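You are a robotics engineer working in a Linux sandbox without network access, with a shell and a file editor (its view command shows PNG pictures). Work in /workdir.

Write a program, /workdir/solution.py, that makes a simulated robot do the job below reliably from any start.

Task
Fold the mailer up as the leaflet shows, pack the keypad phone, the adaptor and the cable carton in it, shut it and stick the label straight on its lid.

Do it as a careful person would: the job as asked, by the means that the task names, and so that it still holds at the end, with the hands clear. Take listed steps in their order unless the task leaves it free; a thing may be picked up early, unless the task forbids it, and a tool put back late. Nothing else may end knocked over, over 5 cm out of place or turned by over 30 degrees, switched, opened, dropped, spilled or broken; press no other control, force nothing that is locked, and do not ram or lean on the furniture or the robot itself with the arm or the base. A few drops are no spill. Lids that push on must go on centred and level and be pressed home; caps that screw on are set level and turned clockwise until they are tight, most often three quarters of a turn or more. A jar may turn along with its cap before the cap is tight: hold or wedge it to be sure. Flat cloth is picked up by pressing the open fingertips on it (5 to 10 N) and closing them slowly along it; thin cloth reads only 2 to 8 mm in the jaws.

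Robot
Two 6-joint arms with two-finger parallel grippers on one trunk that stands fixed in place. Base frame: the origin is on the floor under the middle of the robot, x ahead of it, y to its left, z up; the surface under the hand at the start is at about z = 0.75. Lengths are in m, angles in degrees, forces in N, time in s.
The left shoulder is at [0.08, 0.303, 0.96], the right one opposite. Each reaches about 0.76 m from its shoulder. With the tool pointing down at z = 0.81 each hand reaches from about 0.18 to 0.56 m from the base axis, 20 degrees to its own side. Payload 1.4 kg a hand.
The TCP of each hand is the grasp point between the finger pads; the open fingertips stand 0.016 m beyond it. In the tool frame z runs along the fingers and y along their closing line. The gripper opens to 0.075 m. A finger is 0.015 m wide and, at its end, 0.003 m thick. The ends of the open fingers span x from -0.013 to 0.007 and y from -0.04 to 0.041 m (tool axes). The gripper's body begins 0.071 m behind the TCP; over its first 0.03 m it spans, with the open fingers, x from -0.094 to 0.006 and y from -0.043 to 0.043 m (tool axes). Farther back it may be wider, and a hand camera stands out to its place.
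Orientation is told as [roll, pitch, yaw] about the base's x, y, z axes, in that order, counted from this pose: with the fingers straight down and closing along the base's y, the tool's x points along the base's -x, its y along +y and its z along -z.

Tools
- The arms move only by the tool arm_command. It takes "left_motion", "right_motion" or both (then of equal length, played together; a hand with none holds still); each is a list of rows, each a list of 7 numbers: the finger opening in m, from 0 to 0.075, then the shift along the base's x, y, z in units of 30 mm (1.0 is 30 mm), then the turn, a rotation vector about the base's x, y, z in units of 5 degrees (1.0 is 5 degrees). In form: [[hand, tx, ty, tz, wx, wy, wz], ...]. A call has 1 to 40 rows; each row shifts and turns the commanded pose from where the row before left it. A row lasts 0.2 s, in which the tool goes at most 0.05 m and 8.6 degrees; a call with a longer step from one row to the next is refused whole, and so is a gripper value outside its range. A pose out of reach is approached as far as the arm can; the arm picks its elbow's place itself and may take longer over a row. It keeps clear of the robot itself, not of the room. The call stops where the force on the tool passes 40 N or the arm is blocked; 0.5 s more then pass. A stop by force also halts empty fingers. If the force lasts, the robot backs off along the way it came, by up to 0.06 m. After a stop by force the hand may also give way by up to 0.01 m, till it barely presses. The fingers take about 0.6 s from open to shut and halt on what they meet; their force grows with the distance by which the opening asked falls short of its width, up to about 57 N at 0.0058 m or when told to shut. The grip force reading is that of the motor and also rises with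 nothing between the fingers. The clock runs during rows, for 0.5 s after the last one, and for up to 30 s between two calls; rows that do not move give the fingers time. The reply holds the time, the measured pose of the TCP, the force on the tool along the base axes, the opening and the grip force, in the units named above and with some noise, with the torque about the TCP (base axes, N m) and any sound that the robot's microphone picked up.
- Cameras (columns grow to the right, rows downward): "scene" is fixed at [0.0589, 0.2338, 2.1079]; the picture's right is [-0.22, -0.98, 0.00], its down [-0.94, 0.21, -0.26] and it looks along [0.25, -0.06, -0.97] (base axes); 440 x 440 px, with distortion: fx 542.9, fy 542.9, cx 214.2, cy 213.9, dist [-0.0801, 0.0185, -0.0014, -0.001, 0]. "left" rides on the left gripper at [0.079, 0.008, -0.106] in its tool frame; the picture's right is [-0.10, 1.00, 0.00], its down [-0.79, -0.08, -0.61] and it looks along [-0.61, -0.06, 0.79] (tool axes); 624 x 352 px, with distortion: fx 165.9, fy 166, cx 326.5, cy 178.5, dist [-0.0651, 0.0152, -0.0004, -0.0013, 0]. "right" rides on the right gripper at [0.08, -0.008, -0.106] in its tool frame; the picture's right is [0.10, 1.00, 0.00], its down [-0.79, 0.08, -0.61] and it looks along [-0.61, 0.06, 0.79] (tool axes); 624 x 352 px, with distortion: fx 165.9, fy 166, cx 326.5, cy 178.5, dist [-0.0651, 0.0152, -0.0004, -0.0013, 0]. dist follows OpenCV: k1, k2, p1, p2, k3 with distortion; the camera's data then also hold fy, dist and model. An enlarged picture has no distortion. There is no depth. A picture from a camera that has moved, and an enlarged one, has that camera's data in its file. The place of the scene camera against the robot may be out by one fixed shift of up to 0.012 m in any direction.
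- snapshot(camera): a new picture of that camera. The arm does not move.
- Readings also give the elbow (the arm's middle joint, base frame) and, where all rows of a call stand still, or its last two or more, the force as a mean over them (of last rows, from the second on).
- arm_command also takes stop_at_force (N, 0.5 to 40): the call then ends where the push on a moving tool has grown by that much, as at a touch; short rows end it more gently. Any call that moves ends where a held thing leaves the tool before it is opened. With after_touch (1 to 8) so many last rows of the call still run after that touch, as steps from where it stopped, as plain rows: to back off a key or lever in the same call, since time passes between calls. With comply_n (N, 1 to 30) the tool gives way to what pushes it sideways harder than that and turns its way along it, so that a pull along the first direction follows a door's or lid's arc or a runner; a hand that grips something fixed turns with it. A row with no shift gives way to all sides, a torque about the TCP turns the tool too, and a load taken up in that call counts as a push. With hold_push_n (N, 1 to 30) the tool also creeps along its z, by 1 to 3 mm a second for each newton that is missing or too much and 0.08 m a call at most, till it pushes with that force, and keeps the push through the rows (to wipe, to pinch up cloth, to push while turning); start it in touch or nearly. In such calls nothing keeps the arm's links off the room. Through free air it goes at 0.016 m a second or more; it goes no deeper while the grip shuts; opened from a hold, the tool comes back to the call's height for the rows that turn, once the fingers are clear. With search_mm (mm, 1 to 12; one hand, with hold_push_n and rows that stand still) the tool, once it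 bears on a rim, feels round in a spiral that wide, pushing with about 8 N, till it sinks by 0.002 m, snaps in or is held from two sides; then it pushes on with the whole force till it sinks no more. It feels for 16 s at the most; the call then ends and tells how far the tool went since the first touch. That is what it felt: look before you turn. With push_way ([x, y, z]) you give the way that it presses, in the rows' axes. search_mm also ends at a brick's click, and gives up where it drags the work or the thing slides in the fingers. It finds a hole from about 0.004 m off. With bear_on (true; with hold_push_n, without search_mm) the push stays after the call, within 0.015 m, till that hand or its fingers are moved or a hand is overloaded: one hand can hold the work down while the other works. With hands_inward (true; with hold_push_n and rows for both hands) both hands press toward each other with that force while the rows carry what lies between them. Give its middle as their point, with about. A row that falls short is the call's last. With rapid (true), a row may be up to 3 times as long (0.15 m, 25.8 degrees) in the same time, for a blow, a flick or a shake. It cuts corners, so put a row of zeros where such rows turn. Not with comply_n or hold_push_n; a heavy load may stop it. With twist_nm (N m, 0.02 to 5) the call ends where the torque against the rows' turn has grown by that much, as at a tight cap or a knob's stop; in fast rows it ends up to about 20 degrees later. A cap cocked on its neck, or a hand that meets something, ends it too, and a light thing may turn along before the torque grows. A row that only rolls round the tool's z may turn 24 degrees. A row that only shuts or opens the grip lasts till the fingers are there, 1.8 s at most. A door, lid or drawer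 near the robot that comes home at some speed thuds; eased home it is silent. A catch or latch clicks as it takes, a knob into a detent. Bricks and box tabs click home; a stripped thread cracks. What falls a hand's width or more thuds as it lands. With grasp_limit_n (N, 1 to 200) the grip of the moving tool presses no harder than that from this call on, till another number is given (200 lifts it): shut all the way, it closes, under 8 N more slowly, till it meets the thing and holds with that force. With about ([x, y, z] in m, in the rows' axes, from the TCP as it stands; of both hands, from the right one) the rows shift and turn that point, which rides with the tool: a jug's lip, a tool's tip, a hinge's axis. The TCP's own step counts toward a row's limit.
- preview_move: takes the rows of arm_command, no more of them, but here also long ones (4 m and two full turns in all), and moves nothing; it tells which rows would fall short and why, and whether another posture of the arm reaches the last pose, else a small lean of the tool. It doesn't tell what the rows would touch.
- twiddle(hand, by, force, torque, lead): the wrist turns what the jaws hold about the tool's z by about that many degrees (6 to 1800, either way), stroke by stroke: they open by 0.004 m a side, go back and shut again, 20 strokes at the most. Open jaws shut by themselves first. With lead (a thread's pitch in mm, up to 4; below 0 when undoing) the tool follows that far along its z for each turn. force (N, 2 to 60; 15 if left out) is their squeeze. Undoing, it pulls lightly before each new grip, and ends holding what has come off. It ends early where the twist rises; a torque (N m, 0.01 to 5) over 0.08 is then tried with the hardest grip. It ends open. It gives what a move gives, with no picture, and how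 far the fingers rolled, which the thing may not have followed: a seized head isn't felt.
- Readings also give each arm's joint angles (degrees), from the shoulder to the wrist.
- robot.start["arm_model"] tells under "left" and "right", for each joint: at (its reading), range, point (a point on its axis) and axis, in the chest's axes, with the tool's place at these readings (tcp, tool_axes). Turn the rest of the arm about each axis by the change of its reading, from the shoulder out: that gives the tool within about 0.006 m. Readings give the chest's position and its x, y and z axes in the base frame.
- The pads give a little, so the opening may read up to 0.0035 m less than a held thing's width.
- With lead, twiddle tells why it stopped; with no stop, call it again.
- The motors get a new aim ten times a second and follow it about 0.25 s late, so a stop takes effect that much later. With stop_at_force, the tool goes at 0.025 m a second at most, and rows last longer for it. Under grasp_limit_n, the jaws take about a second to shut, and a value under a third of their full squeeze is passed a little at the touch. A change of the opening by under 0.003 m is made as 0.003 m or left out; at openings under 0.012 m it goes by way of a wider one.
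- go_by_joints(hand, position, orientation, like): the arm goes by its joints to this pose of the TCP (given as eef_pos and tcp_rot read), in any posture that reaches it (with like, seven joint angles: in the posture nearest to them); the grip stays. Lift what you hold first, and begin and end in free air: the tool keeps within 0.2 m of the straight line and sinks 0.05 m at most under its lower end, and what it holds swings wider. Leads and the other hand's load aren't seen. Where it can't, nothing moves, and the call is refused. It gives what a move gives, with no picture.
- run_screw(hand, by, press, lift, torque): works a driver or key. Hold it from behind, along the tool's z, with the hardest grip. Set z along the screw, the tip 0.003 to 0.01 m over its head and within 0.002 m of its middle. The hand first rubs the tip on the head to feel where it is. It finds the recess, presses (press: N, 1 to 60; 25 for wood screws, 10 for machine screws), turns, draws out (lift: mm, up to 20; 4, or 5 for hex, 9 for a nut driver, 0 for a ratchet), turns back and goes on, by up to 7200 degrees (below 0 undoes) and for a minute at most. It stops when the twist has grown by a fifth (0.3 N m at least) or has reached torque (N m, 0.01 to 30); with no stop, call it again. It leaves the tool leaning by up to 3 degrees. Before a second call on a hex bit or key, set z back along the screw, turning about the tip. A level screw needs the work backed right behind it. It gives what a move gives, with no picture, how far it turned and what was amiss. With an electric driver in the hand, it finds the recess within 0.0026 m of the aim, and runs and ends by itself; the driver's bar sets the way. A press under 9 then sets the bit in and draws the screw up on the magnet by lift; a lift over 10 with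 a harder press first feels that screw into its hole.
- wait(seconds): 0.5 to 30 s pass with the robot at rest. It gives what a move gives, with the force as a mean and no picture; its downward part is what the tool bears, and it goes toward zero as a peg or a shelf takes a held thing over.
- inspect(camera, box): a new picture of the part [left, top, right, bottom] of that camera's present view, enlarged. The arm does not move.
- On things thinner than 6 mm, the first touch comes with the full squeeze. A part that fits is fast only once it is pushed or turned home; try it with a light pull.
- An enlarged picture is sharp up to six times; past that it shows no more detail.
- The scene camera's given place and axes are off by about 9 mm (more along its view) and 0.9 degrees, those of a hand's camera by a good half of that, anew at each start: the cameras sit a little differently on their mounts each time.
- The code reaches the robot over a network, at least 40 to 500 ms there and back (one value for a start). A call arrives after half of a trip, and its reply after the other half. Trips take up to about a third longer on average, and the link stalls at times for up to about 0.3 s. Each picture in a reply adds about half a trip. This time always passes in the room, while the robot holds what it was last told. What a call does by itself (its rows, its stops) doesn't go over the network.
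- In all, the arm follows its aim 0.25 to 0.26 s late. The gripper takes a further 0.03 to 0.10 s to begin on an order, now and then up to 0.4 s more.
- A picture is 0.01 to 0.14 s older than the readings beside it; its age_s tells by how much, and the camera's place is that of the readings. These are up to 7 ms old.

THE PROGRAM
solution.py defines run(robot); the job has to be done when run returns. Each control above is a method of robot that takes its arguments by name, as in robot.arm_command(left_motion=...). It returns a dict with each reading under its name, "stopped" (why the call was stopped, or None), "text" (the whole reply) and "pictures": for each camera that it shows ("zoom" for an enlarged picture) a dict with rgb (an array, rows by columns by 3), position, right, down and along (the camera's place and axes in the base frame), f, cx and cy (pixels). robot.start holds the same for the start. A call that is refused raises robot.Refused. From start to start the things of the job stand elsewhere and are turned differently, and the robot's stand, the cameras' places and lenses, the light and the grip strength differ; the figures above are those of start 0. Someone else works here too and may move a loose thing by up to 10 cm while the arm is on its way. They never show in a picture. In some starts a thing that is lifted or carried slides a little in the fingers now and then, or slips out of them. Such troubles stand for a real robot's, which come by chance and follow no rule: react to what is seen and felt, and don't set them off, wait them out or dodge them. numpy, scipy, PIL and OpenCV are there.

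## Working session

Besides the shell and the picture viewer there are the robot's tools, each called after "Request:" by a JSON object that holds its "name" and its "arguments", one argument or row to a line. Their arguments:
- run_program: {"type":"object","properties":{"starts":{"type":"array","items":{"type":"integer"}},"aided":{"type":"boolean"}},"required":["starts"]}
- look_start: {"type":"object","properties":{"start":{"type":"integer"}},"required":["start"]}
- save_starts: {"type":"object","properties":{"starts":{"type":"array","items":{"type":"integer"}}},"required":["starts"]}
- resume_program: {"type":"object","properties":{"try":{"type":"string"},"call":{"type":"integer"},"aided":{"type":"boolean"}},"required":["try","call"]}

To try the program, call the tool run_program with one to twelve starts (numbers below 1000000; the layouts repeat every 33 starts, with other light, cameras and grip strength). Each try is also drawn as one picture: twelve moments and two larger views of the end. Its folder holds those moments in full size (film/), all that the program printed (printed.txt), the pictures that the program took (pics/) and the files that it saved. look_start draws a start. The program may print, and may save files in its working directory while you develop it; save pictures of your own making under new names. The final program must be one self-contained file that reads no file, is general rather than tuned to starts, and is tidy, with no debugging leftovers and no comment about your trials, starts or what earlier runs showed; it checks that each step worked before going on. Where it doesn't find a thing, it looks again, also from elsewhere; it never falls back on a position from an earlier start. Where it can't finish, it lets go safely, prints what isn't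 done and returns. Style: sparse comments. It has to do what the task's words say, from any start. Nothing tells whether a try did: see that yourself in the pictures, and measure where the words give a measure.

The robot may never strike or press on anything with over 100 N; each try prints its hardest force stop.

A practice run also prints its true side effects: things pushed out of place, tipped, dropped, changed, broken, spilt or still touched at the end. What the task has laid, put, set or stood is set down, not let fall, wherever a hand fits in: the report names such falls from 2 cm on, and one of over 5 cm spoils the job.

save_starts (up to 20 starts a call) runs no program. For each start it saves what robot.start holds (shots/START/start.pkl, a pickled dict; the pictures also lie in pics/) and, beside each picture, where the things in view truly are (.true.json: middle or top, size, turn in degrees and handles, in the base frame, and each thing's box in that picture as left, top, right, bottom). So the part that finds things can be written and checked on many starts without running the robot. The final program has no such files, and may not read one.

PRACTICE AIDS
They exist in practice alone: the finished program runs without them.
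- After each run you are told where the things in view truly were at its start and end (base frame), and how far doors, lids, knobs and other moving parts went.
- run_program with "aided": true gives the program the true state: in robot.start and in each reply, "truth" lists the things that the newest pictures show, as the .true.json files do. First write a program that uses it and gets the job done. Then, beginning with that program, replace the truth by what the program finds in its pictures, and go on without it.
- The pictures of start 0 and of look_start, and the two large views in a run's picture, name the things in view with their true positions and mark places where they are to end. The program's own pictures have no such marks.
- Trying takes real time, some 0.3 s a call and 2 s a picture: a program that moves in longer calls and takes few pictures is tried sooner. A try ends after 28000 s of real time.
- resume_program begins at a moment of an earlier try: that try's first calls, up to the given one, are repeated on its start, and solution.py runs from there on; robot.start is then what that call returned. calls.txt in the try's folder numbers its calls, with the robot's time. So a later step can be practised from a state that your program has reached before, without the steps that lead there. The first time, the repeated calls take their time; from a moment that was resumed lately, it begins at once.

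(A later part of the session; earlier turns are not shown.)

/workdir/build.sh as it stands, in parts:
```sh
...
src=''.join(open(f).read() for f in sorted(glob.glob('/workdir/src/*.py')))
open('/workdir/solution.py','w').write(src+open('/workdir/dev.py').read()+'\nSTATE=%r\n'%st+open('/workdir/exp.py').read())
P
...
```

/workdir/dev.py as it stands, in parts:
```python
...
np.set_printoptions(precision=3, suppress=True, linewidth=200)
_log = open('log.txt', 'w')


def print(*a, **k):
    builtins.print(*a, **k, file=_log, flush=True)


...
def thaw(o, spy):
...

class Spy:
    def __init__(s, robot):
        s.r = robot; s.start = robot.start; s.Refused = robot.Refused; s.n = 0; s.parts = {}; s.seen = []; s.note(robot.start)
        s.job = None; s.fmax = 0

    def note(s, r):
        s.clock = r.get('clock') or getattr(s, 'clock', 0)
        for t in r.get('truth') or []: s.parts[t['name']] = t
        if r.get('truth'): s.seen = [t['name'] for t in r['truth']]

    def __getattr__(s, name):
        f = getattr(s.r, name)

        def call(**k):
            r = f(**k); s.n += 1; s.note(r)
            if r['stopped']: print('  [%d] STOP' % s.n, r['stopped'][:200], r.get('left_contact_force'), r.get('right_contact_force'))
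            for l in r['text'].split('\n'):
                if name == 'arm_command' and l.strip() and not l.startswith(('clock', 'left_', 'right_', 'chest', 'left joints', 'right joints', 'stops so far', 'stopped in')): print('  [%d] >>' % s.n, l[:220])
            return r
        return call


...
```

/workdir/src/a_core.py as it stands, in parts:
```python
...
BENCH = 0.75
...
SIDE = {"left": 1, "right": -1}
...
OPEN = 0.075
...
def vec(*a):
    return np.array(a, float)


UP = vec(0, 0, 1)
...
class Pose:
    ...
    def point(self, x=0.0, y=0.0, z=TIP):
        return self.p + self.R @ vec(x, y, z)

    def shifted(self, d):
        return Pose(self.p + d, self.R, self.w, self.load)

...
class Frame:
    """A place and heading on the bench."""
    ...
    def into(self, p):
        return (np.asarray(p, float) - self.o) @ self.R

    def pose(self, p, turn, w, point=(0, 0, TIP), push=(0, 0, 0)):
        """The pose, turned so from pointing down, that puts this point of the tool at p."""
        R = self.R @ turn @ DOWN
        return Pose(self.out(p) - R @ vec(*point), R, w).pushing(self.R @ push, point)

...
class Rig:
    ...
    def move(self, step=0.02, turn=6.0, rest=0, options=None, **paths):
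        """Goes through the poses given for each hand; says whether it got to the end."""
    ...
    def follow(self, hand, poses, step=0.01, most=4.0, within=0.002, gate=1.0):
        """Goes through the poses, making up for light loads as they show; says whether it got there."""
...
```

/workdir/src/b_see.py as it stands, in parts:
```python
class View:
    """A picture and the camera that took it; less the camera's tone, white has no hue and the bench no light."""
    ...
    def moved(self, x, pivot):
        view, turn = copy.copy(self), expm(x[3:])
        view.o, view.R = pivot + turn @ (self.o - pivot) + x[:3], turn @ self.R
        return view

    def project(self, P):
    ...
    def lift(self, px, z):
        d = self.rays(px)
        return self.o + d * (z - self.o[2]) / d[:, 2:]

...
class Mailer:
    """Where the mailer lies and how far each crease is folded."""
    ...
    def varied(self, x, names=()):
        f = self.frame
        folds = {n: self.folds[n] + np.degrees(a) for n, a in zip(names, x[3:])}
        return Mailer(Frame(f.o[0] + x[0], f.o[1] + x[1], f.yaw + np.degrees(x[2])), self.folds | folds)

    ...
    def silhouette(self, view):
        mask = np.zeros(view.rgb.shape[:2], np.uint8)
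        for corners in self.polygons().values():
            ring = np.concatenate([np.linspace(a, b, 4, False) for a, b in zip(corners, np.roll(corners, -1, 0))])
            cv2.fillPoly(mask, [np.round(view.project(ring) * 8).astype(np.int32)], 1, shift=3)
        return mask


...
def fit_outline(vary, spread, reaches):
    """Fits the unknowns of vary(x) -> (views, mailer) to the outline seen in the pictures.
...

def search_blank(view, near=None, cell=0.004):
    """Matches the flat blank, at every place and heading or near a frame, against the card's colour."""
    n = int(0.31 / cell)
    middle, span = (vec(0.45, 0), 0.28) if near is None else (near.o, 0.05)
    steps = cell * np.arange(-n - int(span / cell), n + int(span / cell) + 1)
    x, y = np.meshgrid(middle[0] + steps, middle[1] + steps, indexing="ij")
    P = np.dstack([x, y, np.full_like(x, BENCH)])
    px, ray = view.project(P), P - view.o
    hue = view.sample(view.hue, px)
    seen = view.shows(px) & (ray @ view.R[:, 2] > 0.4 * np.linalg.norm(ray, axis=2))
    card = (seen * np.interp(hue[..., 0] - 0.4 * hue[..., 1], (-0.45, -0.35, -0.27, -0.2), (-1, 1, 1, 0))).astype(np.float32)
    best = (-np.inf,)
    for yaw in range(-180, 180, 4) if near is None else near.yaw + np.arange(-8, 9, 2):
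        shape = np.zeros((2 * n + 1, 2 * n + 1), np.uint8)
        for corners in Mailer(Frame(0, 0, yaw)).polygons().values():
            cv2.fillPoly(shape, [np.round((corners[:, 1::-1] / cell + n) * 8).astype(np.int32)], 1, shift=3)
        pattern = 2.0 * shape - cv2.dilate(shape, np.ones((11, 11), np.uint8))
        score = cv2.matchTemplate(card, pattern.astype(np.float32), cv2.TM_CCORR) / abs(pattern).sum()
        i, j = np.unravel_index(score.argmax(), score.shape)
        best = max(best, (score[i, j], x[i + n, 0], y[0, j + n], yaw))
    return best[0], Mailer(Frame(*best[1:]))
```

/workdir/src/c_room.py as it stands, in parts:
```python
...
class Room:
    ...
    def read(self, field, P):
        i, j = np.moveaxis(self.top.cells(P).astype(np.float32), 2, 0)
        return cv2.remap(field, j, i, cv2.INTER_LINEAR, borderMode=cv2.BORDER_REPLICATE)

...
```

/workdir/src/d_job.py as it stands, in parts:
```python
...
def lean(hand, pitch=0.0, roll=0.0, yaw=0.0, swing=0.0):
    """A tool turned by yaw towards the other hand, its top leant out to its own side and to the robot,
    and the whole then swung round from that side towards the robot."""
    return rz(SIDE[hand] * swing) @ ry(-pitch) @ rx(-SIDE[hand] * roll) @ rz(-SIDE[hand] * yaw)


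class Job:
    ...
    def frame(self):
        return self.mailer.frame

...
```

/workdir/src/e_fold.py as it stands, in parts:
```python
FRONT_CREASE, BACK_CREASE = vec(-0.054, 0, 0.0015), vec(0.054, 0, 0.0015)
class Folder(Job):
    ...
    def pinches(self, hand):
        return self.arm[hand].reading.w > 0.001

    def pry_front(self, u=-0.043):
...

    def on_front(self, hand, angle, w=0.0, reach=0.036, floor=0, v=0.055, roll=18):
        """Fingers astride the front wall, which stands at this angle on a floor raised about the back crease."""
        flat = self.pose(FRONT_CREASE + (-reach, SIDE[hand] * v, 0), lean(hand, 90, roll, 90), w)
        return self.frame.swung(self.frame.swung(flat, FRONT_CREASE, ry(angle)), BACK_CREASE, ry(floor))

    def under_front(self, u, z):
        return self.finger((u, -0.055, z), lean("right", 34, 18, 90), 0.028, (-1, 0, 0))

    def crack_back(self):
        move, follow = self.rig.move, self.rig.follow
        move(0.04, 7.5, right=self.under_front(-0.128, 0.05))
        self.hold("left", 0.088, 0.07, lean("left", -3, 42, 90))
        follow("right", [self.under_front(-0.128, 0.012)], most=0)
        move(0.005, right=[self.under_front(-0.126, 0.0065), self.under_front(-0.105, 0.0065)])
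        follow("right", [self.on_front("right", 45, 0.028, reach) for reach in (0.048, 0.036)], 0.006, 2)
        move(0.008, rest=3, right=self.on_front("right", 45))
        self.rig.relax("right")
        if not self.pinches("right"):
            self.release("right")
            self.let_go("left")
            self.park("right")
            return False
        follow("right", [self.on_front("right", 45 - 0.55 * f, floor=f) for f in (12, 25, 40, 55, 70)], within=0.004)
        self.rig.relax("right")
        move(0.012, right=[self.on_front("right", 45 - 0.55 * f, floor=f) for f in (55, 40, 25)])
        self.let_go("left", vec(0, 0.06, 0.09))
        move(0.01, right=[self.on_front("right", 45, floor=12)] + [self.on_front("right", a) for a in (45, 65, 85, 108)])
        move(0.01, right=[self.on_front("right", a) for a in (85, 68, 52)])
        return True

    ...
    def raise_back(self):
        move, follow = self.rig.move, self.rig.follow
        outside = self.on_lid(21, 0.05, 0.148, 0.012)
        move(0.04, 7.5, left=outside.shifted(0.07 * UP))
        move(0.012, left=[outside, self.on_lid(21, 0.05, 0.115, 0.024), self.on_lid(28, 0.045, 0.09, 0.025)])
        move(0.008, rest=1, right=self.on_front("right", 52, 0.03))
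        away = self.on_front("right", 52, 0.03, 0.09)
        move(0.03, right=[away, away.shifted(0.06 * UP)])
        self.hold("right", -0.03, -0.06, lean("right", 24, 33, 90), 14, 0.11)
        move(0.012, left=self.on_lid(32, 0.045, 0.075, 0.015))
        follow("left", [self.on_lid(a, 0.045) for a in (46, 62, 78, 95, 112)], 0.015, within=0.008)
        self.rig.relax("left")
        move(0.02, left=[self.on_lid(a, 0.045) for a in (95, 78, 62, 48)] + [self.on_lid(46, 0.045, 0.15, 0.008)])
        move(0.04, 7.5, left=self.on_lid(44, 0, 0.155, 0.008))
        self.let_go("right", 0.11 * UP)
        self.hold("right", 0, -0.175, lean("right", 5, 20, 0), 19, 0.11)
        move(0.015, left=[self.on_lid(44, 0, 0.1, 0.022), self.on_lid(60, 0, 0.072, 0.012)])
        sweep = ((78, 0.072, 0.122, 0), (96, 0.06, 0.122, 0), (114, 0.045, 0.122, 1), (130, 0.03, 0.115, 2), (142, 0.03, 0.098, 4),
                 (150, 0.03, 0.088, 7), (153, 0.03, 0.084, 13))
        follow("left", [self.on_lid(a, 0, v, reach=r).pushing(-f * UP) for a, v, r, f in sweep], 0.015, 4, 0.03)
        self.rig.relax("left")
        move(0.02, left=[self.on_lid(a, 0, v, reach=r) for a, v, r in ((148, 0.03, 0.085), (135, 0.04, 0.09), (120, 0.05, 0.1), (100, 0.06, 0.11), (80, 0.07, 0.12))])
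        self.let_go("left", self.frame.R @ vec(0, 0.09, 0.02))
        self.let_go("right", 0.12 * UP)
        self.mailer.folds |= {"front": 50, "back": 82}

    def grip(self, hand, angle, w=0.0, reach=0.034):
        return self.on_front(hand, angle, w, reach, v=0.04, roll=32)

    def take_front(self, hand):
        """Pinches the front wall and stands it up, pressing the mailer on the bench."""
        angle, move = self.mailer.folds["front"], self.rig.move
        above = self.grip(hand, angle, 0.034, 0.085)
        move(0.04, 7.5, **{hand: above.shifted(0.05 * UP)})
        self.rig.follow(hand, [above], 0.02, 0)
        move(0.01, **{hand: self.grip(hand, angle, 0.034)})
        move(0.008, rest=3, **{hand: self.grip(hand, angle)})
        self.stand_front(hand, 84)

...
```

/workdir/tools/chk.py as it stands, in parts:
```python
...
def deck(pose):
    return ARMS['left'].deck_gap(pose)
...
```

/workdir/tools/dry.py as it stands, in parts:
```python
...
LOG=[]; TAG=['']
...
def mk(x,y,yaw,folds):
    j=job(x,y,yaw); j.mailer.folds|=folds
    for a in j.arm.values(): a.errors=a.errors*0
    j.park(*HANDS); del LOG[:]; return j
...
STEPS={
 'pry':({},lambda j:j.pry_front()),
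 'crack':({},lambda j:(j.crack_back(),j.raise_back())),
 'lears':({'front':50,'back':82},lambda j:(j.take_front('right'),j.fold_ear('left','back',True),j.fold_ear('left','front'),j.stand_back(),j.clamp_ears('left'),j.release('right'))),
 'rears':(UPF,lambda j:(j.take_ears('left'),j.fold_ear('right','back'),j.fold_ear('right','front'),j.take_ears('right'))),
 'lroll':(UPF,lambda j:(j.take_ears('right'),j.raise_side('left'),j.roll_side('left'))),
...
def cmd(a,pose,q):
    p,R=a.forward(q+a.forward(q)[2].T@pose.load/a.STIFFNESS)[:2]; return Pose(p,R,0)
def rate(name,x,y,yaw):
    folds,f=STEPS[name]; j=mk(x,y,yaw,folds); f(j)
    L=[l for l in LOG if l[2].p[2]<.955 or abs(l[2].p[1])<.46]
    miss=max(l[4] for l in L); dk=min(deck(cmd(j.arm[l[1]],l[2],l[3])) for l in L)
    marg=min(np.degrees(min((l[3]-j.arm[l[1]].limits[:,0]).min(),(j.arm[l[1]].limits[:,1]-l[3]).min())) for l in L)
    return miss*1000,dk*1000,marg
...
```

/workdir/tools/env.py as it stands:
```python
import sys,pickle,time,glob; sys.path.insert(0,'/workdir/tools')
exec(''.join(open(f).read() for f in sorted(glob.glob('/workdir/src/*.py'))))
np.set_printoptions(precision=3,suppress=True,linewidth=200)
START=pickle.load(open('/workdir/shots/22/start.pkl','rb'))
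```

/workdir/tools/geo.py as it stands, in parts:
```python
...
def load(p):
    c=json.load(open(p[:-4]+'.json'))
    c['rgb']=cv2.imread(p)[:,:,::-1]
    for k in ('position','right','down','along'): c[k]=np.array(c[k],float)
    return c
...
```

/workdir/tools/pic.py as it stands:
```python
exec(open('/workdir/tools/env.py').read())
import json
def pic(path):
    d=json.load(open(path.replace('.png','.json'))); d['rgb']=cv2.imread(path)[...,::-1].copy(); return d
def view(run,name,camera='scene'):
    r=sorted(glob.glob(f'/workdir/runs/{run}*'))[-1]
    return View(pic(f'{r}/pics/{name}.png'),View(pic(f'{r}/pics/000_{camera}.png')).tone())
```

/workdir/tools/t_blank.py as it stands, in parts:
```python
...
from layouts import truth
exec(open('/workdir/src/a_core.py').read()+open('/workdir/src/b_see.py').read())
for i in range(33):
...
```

View /workdir/view/a.png

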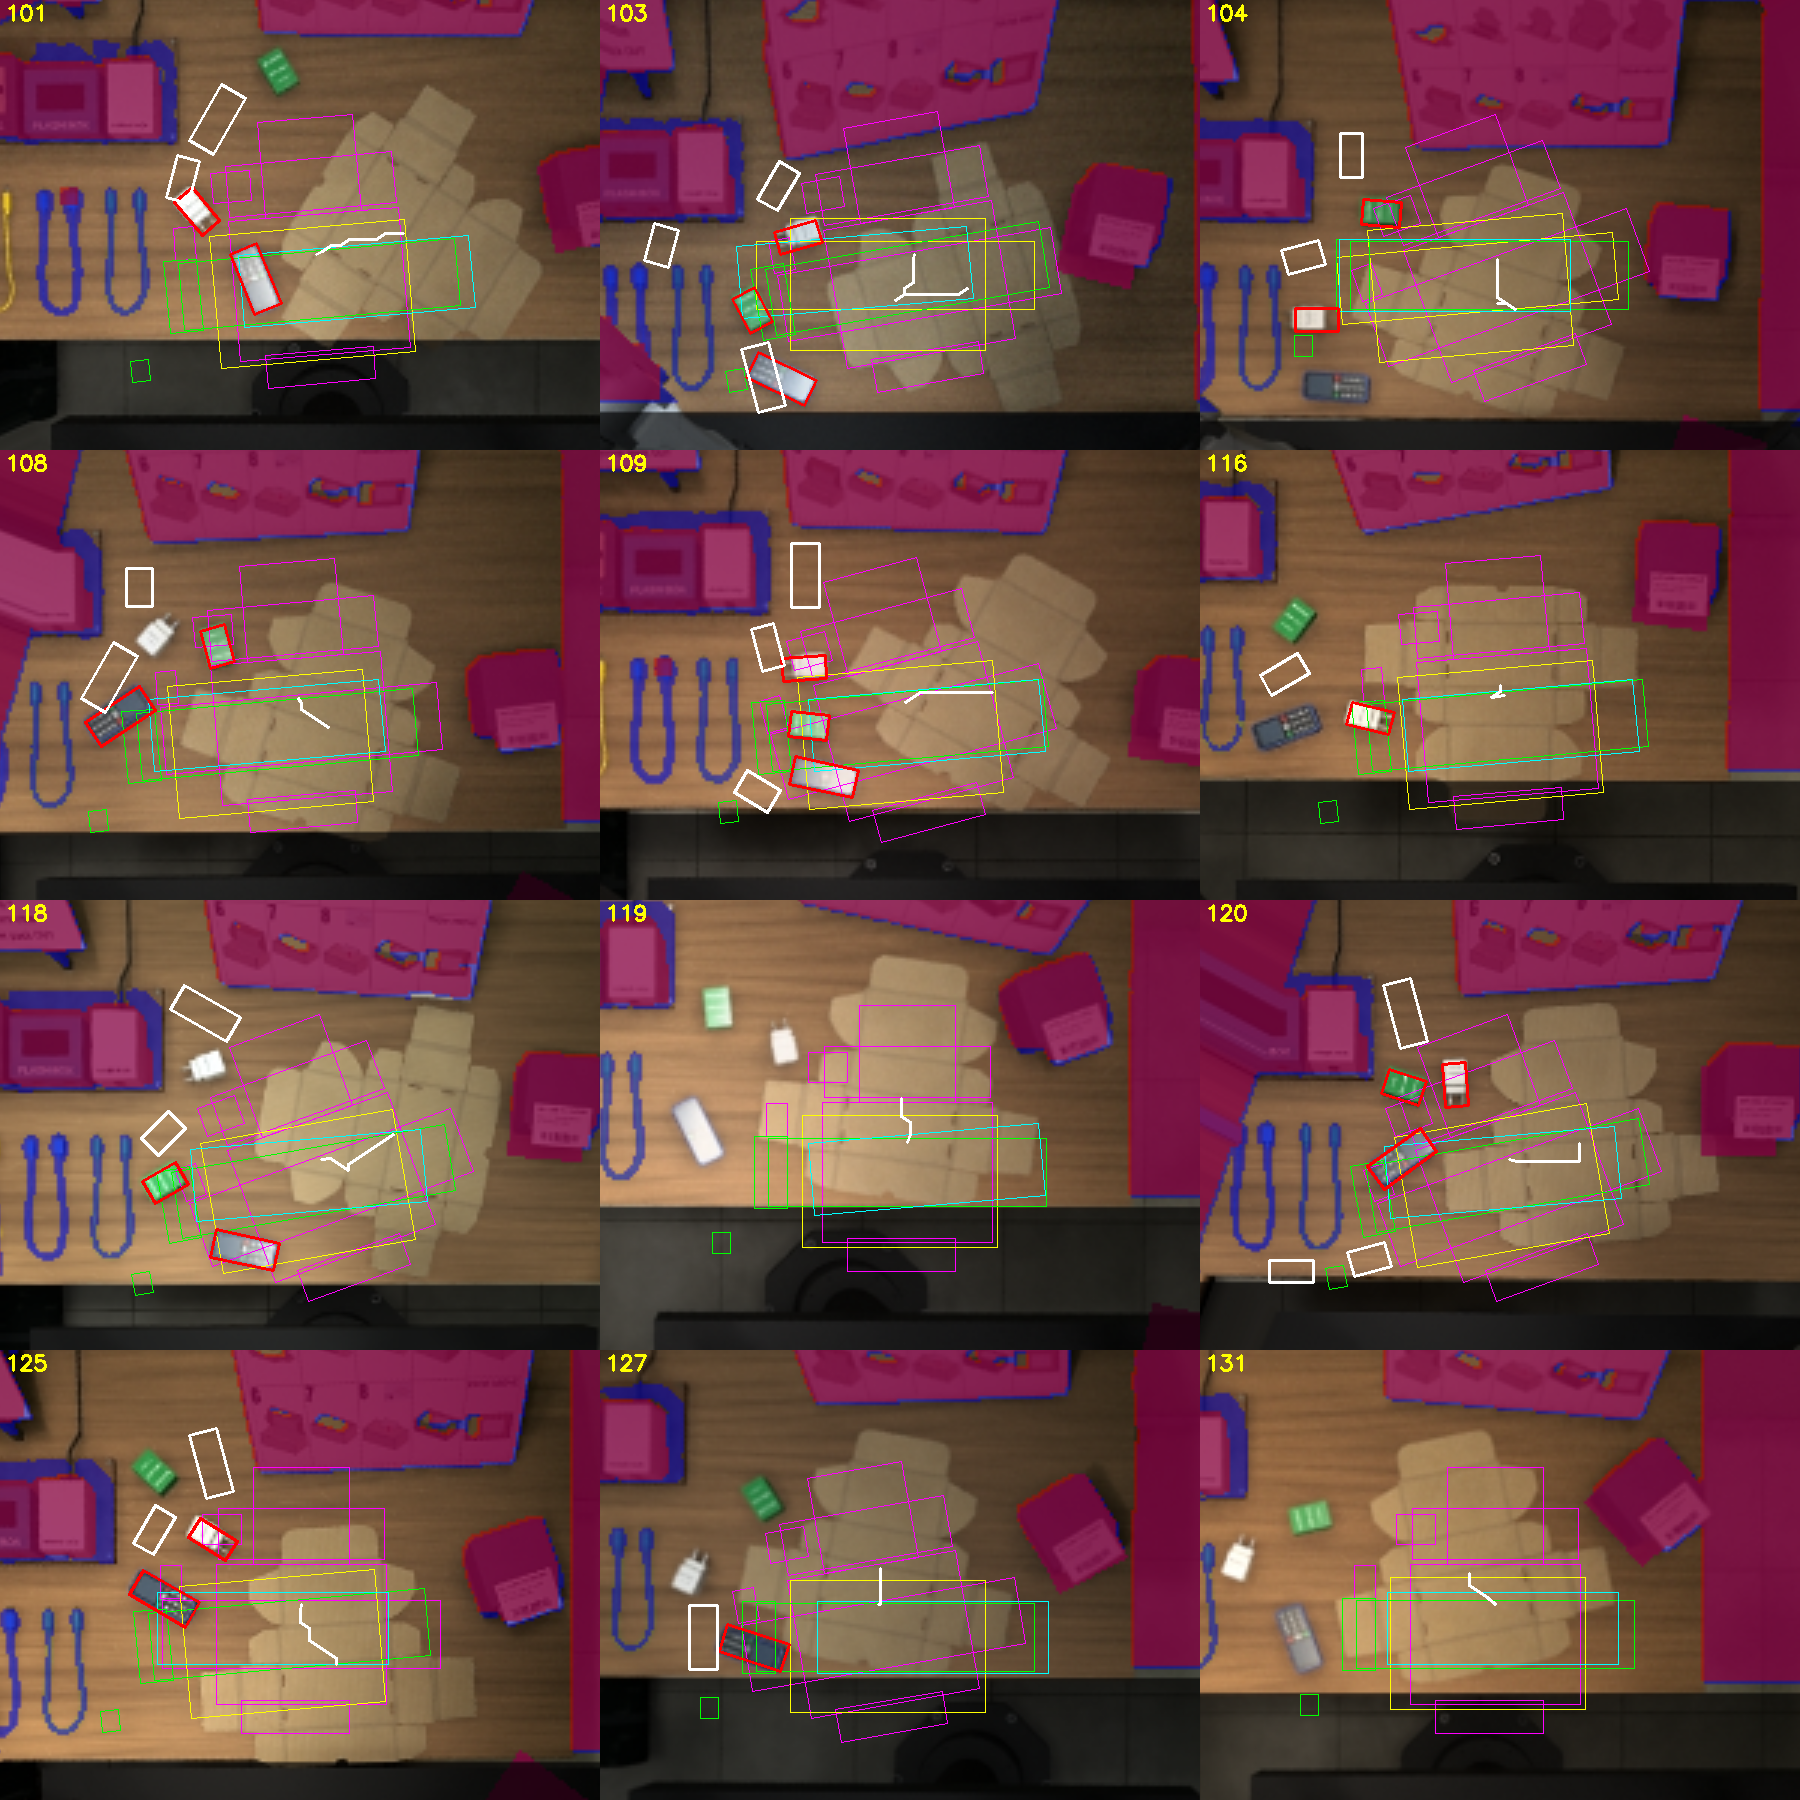

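```bash
cd /workdir && python3 - <<'E'
p='src/e_fold.py'; s=open(p).read()
def rep(a,b):
    global s
    assert s.count(a)==1,(s.count(a),a)
    s=s.replace(a,b)
rep("        return self.arm[hand].reading.w > 0.001\n","        return 0.001 < self.arm[hand].reading.w < 0.006\n")
rep('''    def on_front(self, hand, angle, w=0.0, reach=0.036, floor=0, v=0.055, roll=18):
        """Fingers astride the front wall, which stands at this angle on a floor raised about the back crease."""
        flat = self.pose(FRONT_CREASE + (-reach, SIDE[hand] * v, 0), lean(hand, 90, roll, 90), w)
''','''    def on_front(self, hand, angle, w=0.0, reach=0.036, floor=0, v=0.055, roll=18):
        """Fingers astride the front wall, which stands at this angle on a floor raised about the back crease.

        A wide opening is taken up by the far finger, which keeps the hand off the robot's deck.
        """
        flat = self.pose(FRONT_CREASE + (-reach, SIDE[hand] * v, max(0.0, w / 2 - 0.015)), lean(hand, 90, roll, 90), w)
''')
rep('''lean("right", 34, 18, 90), 0.028, (-1, 0, 0))''','''lean("right", 34, 18, 90, 8), 0.07, (-1, 0, 0))''')
rep('''        follow("right", [self.on_front("right", 45, 0.028, reach) for reach in (0.048, 0.036)], 0.006, 2)
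        move(0.008, rest=3, right=self.on_front("right", 45))
''','''        follow("right", [self.on_front("right", 48, 0.06, 0.047), self.on_front("right", 54, 0.028)], 0.006, 2)
        move(0.008, rest=3, right=self.on_front("right", 54))
''')
rep('''45 - 0.55 * f, floor=f) for f in (12, 25, 40, 55, 70)]''','''54 - 0.68 * f, floor=f) for f in (12, 25, 40, 55, 70)]''')
rep('''45 - 0.55 * f, floor=f) for f in (55, 40, 25)]''','''54 - 0.68 * f, floor=f) for f in (55, 40, 25)]''')
rep('''[self.on_front("right", 45, floor=12)] + [self.on_front("right", a) for a in (45, 65, 85, 108)]''','''[self.on_front("right", 47, floor=12)] + [self.on_front("right", a) for a in (54, 70, 88, 108)]''')
rep('''for a in (85, 68, 52)])''','''for a in (85, 68, 54)])''')
rep('''        move(0.008, rest=1, right=self.on_front("right", 52, 0.03))
        away = self.on_front("right", 52, 0.03, 0.09)
''','''        move(0.008, right=[self.on_front("right", 54, 0.03), self.on_front("right", 57, 0.07, 0.045)])
        away = self.on_front("right", 57, 0.07, 0.074)
''')
rep('''        angle, move = self.mailer.folds["front"], self.rig.move
        above = self.grip(hand, angle, 0.034, 0.085)
        move(0.04, 7.5, **{hand: above.shifted(0.05 * UP)})
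        self.rig.follow(hand, [above], 0.02, 0)
        move(0.01, **{hand: self.grip(hand, angle, 0.034)})
        move(0.008, rest=3, **{hand: self.grip(hand, angle)})
''','''        angle, move = self.mailer.folds["front"], self.rig.move
        above = self.grip(hand, angle, OPEN, 0.072)
        move(0.04, 7.5, **{hand: above.shifted(0.05 * UP)})
        self.rig.follow(hand, [above], 0.02, 0)
        move(0.01, **{hand: [self.grip(hand, angle, 0.06, 0.046), self.grip(hand, angle + 4, 0.03)]})
        move(0.008, rest=3, **{hand: self.grip(hand, angle + 6)})
''')
open(p,'w').write(s)
E
cat > /tmp/t2.py <<'E'
exec(open('/workdir/tools/dry.py').read())
for name in ('crack','lears'):
    folds,f=STEPS[name]; j=mk(.365,.02,5,folds); f(j)
    L=sorted([(deck(cmd(j.arm[l[1]],l[2],l[3])),i,l[1],j.frame.into(l[2].point()),l[2].w) for i,l in enumerate(LOG)])[:7]
    for l in L: print(name,'%.0f'%(1000*l[0]),*l[1:])
    for yaw in (0,10,20):
        print(yaw,[ '%.3f: %s'%(x,'/'.join('%d'%v for v in rate(name,x,.02,yaw))) for x in (.355,.365,.375,.41)],flush=True)
E
python3 /tmp/t2.py; grep -n "measure\|track\|####" runs/085_start119/log.txt | cut -c1-170; ls runs/085_start119/pics | tail -32 | grep png | tr '\n' ' '
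```

```text
crack 4 6 right [-0.099 -0.059  0.032] 0.07
crack 6 7 right [-0.097 -0.059  0.026] 0.07
crack 7 0 right [-0.099 -0.059  0.07 ] 0.07
crack 12 9 right [-0.074 -0.055  0.046] 0.06
crack 16 24 right [-0.075 -0.055  0.031] 0.0
crack 16 10 right [-0.075 -0.055  0.031] 0.028
crack 16 11 right [-0.075 -0.055  0.031] 0.0
0 ['0.355: 0/-5/13', '0.365: 0/4/13', '0.375: 0/14/13', '0.410: 0/49/13']
10 ['0.355: 0/-6/14', '0.365: 0/3/14', '0.375: 0/13/14', '0.410: 0/48/14']
20 ['0.355: 0/-1/10', '0.365: 0/8/12', '0.375: 0/18/14', '0.410: 0/53/12']
lears 2 1 right [-0.083 -0.04   0.071] 0.075
lears 8 2 right [-0.072 -0.04   0.046] 0.06
lears 10 3 right [-0.074 -0.04   0.029] 0.03
lears 13 4 right [-0.073 -0.04   0.03 ] 0.0
lears 15 51 left [0.014 0.092 0.022] 0.0
lears 34 23 left [-0.083  0.16   0.033] 0
lears 38 22 left [-0.103  0.19   0.123] 0
0 ['0.355: 0/-3/9', '0.365: 0/1/11', '0.375: 0/9/13', '0.410: 0/42/13']
10 ['0.355: 0/-2/6', '0.365: 0/3/9', '0.375: 0/11/11', '0.410: 0/45/14']
20 ['0.355: 3/-17/0', '0.365: 0/-13/0', '0.375: 0/-3/2', '0.410: 0/31/9']
8:#### survey call 21 t=28 real 60
9:21 #### m[-1 -2 1] -1 
12:#### make_room call 21 t=28 real 63
13:21 #### m[-1 -2 1] -1 
32:#### place_blank call 82 t=130 real 228
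33:82 #### m[2 -5 2] -1 
44:   .measure {} 0.76 (0.410 0.034 -1) [-0.0, 0.0]
45:   track [410.  34.] -1.3 {} 0.76
99:   .measure {'front': np.float64(50.7), 'back': np.float64(78.5), 'lid': np.float64(-0.7)} 0.60 (0.409 0.032 -1) [83.6, 1.6]
100:   track [409.  32.] -1.0 {'front': 51, 'back': 78, 'lid': -1} 0.6
102:#### fold_ends call 145 t=260 real 432
103:145 #### m[1 -4 2] 0 
111:   .measure {'back': np.float64(75.4)} 0.56 (0.412 0.034 -1) [75.3, 0.9]
112:   track [412.  34.] -1.1 {'back': 75} 0.56
138:   .measure {'back': np.float64(73.3), 'left back ear': np.float64(86.4), 'left front ear': np.float64(86.6)} 0.35 (0.412 0.033 -1) [60.9, 0.7]
139:   track [412.  33.] -1.4 {'back': 73, 'left back ear': 86, 'left front ear': 87} 0.35
149:   .measure {'back': np.float64(79.9)} 0.31 (0.418 0.025 -5) [56.6, -0.5]
151:   .measure {'back': np.float64(79.9)} 0.32 (0.418 0.025 -5) [56.6, -0.5]
153:   .measure {'back': np.float64(79.9)} 0.31 (0.418 0.025 -5) [56.6, -0.5]
155:   .measure {'back': np.float64(79.8)} 0.31 (0.418 0.025 -5) [56.6, -0.5]
157:   .measure {'back': np.float64(79.9)} 0.32 (0.418 0.025 -5) [56.6, -0.5]
163:#### fold_left_ears call 200 t=365 real 694
164:200 #### m[7 -12 2] -4 t1 bw=57 fw=88 lbe=87 lfe=87
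201:#### fold_right_ears call 235 t=426 real 869
202:235 #### m[13 -5 1] 1 bw=69 fw=90 lbe=87 lfe=93 rfe=88
204:#### ABORT fold_right_ears
088_right.png 089_zoom.png 091_right.png 094_right.png 095_zoom.png 097_right.png 101_zoom.png 112_zoom.png 176_zoom.png 184_zoom.png 213_zoom.png 223_zoom.png 225_zoom.png 227_zoom.png 229_zoom.png 231_zoom.png 
```

```bash
cd /workdir && python3 - <<'E'
p='src/b_see.py'; s=open(p).read()
def rep(a,b):
    global s
    assert s.count(a)==1,(s.count(a),a)
    s=s.replace(a,b)
rep('''    card = (seen * np.interp(hue[..., 0] - 0.4 * hue[..., 1], (-0.45, -0.35, -0.27, -0.2), (-1, 1, 1, 0))).astype(np.float32)
''','''    card = seen * card_colour(hue)
''')
rep('''def search_blank(''','''def card_colour(hue):
    """One for card, minus one for the bench, and nought for what may hide either."""
    return np.interp(hue[..., 0] - 0.4 * hue[..., 1], (-0.45, -0.35, -0.27, -0.2), (-1, 1, 1, 0)).astype(np.float32)


def match_shape(view, mailer, names, span, turn):
    """Searches place, heading and these folds for the silhouette that covers most card and least bench."""
    cell = 2 * (mailer.frame.o - view.o) @ view.R[:, 2] / view.f[0]
    n = int(span / cell)
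    card = np.pad(cv2.resize(card_colour(view.hue), None, fx=0.5, fy=0.5, interpolation=cv2.INTER_AREA), n)
    strayed = 40 * (np.mgrid[-n:n + 1, -n:n + 1] ** 2).sum(0) / n ** 2

    def placed(trial, cost):
        shape = cv2.resize(trial.silhouette(view).astype(np.float32), None, fx=0.5, fy=0.5, interpolation=cv2.INTER_AREA)
        score = cv2.matchTemplate(card, shape, cv2.TM_CCORR) - strayed
        row, column = np.unravel_index(score.argmax(), score.shape)
        o = view.lift(view.project(trial.frame.o) + 2 * vec(column - n, row - n), BENCH)[0]
        return score.max() - cost, Mailer(Frame(*o[:2], trial.frame.yaw), trial.folds)

    best = mailer
    for scale in (1, 0.3):
        for name in (*names, None, *names[:1]):
            folds, (x, y, yaw) = best.folds, best.frame.place
            trials = [(Mailer(Frame(x, y, yaw + turn * s), folds), 0) if name is None else
                      (Mailer(best.frame, folds | {name: folds[name] + 36 * s}), 0.6 * abs(folds[name] + 36 * s - mailer.folds[name]))
                      for s in scale * np.linspace(-1, 1, 13)]
            best = max((placed(*trial) for trial in trials), key=lambda found: found[0])[1]
    return best


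def search_blank(''')
open(p,'w').write(s)
E
cat > /tmp/t3.py <<'E'
exec(open('/workdir/tools/pic.py').read())
import re
exec(open('/workdir/dev.py').read().split('class Spy')[0].replace("_log = open('log.txt', 'w')","").replace("def print(","def _print(")); Spy=type('Spy',(),{})
ims=[]
for run in ('085_start119','085_start127','085_start131'):
    r='/workdir/runs/'+run
    n,fz,parts=pickle.load(open(r+'/ck_fold_ends.pkl','rb')); j=thaw(fz,None)
    L=[l for l in open(r+'/log.txt') if '.measure' in l]
    Z=sorted(glob.glob(r+'/pics/*_zoom.png')); 
    if run.endswith('131'): Z=[z for z in Z if int(z.split('/')[-1][:3])<378]
    Z=Z[-len(L):]
    seen=set()
    for z,l in zip(Z,L):
        v=View(pic(z),j.eyes.tones['scene']); v=v.moved(j.eyes.scene_error,v.o)
        names=tuple(n for n in re.findall(r"'([a-z ]+)':",l) if 'ear' not in n)
        if not names or l[-20:] in seen: continue
        seen.add(l[-20:])
        m=Mailer(j.frame,j.mailer.folds|{'back':80,'lid':0}|({} if 'front' in names else {'front':85}))
        if len(seen)>2: m.folds|={'left back ear':86,'left front ear':86}
        t0=time.time(); b=match_shape(v,m,names,.03,12); t1=time.time()
        x,_,share=fit_outline(lambda x:([v],b.varied(x,names)),vec(.02,.02,.1,*[.2]*len(names)),(8,5,3,3)); f=b.varied(x,names)
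        print(run[-3:],z[-12:],{n:round(b.folds[n]) for n in names},b.frame.place,'->',{n:round(f.folds[n],1) for n in names},f.frame.place,'%.2f'%share,'%.2fs'%(t1-t0),'| old',re.sub(r'np.float64','',l.strip())[9:])
        im=v.rgb[...,::-1].copy()
        cs,_=cv2.findContours(f.silhouette(v),cv2.RETR_LIST,cv2.CHAIN_APPROX_NONE); cv2.drawContours(im,cs,-1,(255,255,0),1); ims.append(im)
while len(ims)%4: ims.append(ims[0]*0)
cv2.imwrite('/workdir/view/a.png',np.vstack([np.hstack(ims[i:i+4]) for i in range(0,min(12,len(ims)),4)]))
E
python3 /tmp/t3.py
```

```text
119 176_zoom.png {'front': 47, 'back': 78, 'lid': 0} [ 0.409  0.032 -1.047] -> {'front': np.float64(47.3), 'back': np.float64(78.5), 'lid': np.float64(-0.7)} [ 0.409  0.032 -1.049] 0.60 1.05s | old {'front': (50.7), 'back': (78.5), 'lid': (-0.7)} 0.60 (0.409 0.032 -1) [83.6, 1.6]
119 184_zoom.png {'back': 76} [ 0.413  0.035 -1.647] -> {'back': np.float64(74.9)} [ 0.412  0.034 -1.108] 0.53 0.64s | old {'back': (75.4)} 0.56 (0.412 0.034 -1) [75.3, 0.9]
119 213_zoom.png {'back': 60} [ 0.411  0.034 -1.647] -> {'back': np.float64(60.4)} [ 0.412  0.033 -1.372] 0.62 0.69s | old {'back': (73.3), 'left back ear': (86.4), 'left front ear': (86.6)} 0.35 (0.412 0.033 -1) [60.9, 0.7]
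119 223_zoom.png {'back': 56} [ 0.418  0.025 -5.047] -> {'back': np.float64(55.3)} [ 0.418  0.025 -5.339] 0.57 0.64s | old {'back': (79.9)} 0.31 (0.418 0.025 -5) [56.6, -0.5]
127 193_zoom.png {'front': 48, 'back': 82, 'lid': -6} [ 0.398  0.05  -1.285] -> {'front': np.float64(45.8), 'back': np.float64(78.4), 'lid': np.float64(-0.3)} [ 0.398  0.05  -1.283] 0.59 1.13s | old {'front': (47.8), 'back': (78.3), 'lid': (-0.2)} 0.58 (0.398 0.050 -1) [84.0, 1.6]
127 200_zoom.png {'back': 74} [ 0.399  0.053 -0.685] -> {'back': np.float64(74.5)} [ 0.399  0.053 -1.169] 0.56 0.56s | old {'back': (74.6)} 0.56 (0.399 0.053 -1) [74.8, 0.9]
127 228_zoom.png {'back': 60} [ 0.401  0.052 -1.285] -> {'back': np.float64(58.9)} [ 0.4    0.052 -1.281] 0.66 0.53s | old {'back': (71.9), 'left back ear': (86.0), 'left front ear': (86.0)} 0.39 (0.400 0.052 -1) [59.2, 0.8]
127 238_zoom.png {'back': 78} [ 0.402  0.049 -2.685] -> {'back': np.float64(78.3)} [ 0.403  0.049 -3.227] 0.41 0.60s | old {'back': (78.5)} 0.41 (0.403 0.049 -3) [78.3, 5.2]
127 241_zoom.png {'back': 80} [ 0.406  0.05  -3.285] -> {'back': np.float64(79.0)} [ 0.403  0.049 -3.225] 0.43 0.49s | old {'back': (79.2)} 0.44 (0.403 0.049 -3) [79.0, 5.2]
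127 243_zoom.png {'back': 80} [ 0.405  0.048 -3.285] -> {'back': np.float64(79.7)} [ 0.403  0.049 -3.214] 0.44 0.57s | old {'back': (79.8)} 0.45 (0.403 0.049 -3) [79.7, 5.2]
127 245_zoom.png {'back': 82} [ 0.405  0.048 -3.285] -> {'back': np.float64(81.2)} [ 0.403  0.049 -3.208] 0.46 0.70s | old {'back': (81.3)} 0.46 (0.403 0.049 -3) [81.2, 5.2]
127 247_zoom.png {'back': 84} [ 0.405  0.048 -2.685] -> {'back': np.float64(83.3)} [ 0.403  0.049 -3.206] 0.46 0.69s | old {'back': (83.4)} 0.45 (0.403 0.049 -3) [83.3, 5.2]
131 231_zoom.png {'front': 86, 'back': 86, 'lid': 0} [0.398 0.051 0.52 ] -> {'front': np.float64(83.7), 'back': np.float64(86.8), 'lid': np.float64(-1.3)} [0.398 0.049 0.727] 0.50 0.68s | old {'front': (48.3), 'back': (79.4), 'lid': (-0.9)} 0.81 (0.394 0.048 1) [85.0, 1.6]
131 304_zoom.png {'back': 86} [0.403 0.098 1.12 ] -> {'back': np.float64(87.2)} [ 0.408  0.1   -0.024] 0.44 0.49s | old {'back': (76.7)} 0.58 (0.397 0.050 1) [76.3, 1.0]
131 336_zoom.png {'back': 130} [0.43  0.095 9.72 ] -> {'back': np.float64(130.8)} [0.435 0.088 4.924] 0.20 0.44s | old {'back': (62.7), 'left back ear': (85.6), 'left front ear': (86.0)} 0.64 (0.398 0.049 1) [62.4, 0.8]
131 342_zoom.png {'back': 130} [0.439 0.089 6.72 ] -> {'back': np.float64(130.9)} [0.441 0.083 5.065] 0.22 0.47s | old {'back': (79.6)} 0.43 (0.398 0.049 1) [79.0, 1.3]
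131 343_zoom.png {'back': 80} [ 0.39  -0.079 -7.28 ] -> {'back': np.float64(80.0)} [ 0.39  -0.079 -7.28 ] 0.00 0.41s | old {'back': (84.6)} 0.41 (0.398 0.049 1) [84.1, 1.3]
131 349_zoom.png {'back': 80} [  0.406  -0.06  -14.48 ] -> {'back': np.float64(80.0)} [  0.406  -0.06  -14.48 ] 0.00 0.52s | old {'back': (86.1)} 0.40 (0.398 0.049 1) [85.6, 1.3]
131 355_zoom.png {'back': 80} [  0.409  -0.058 -14.48 ] -> {'back': np.float64(80.0)} [  0.409  -0.058 -14.48 ] 0.00 0.67s | old {'back': (86.5)} 0.39 (0.398 0.049 1) [86.0, 1.3]
```

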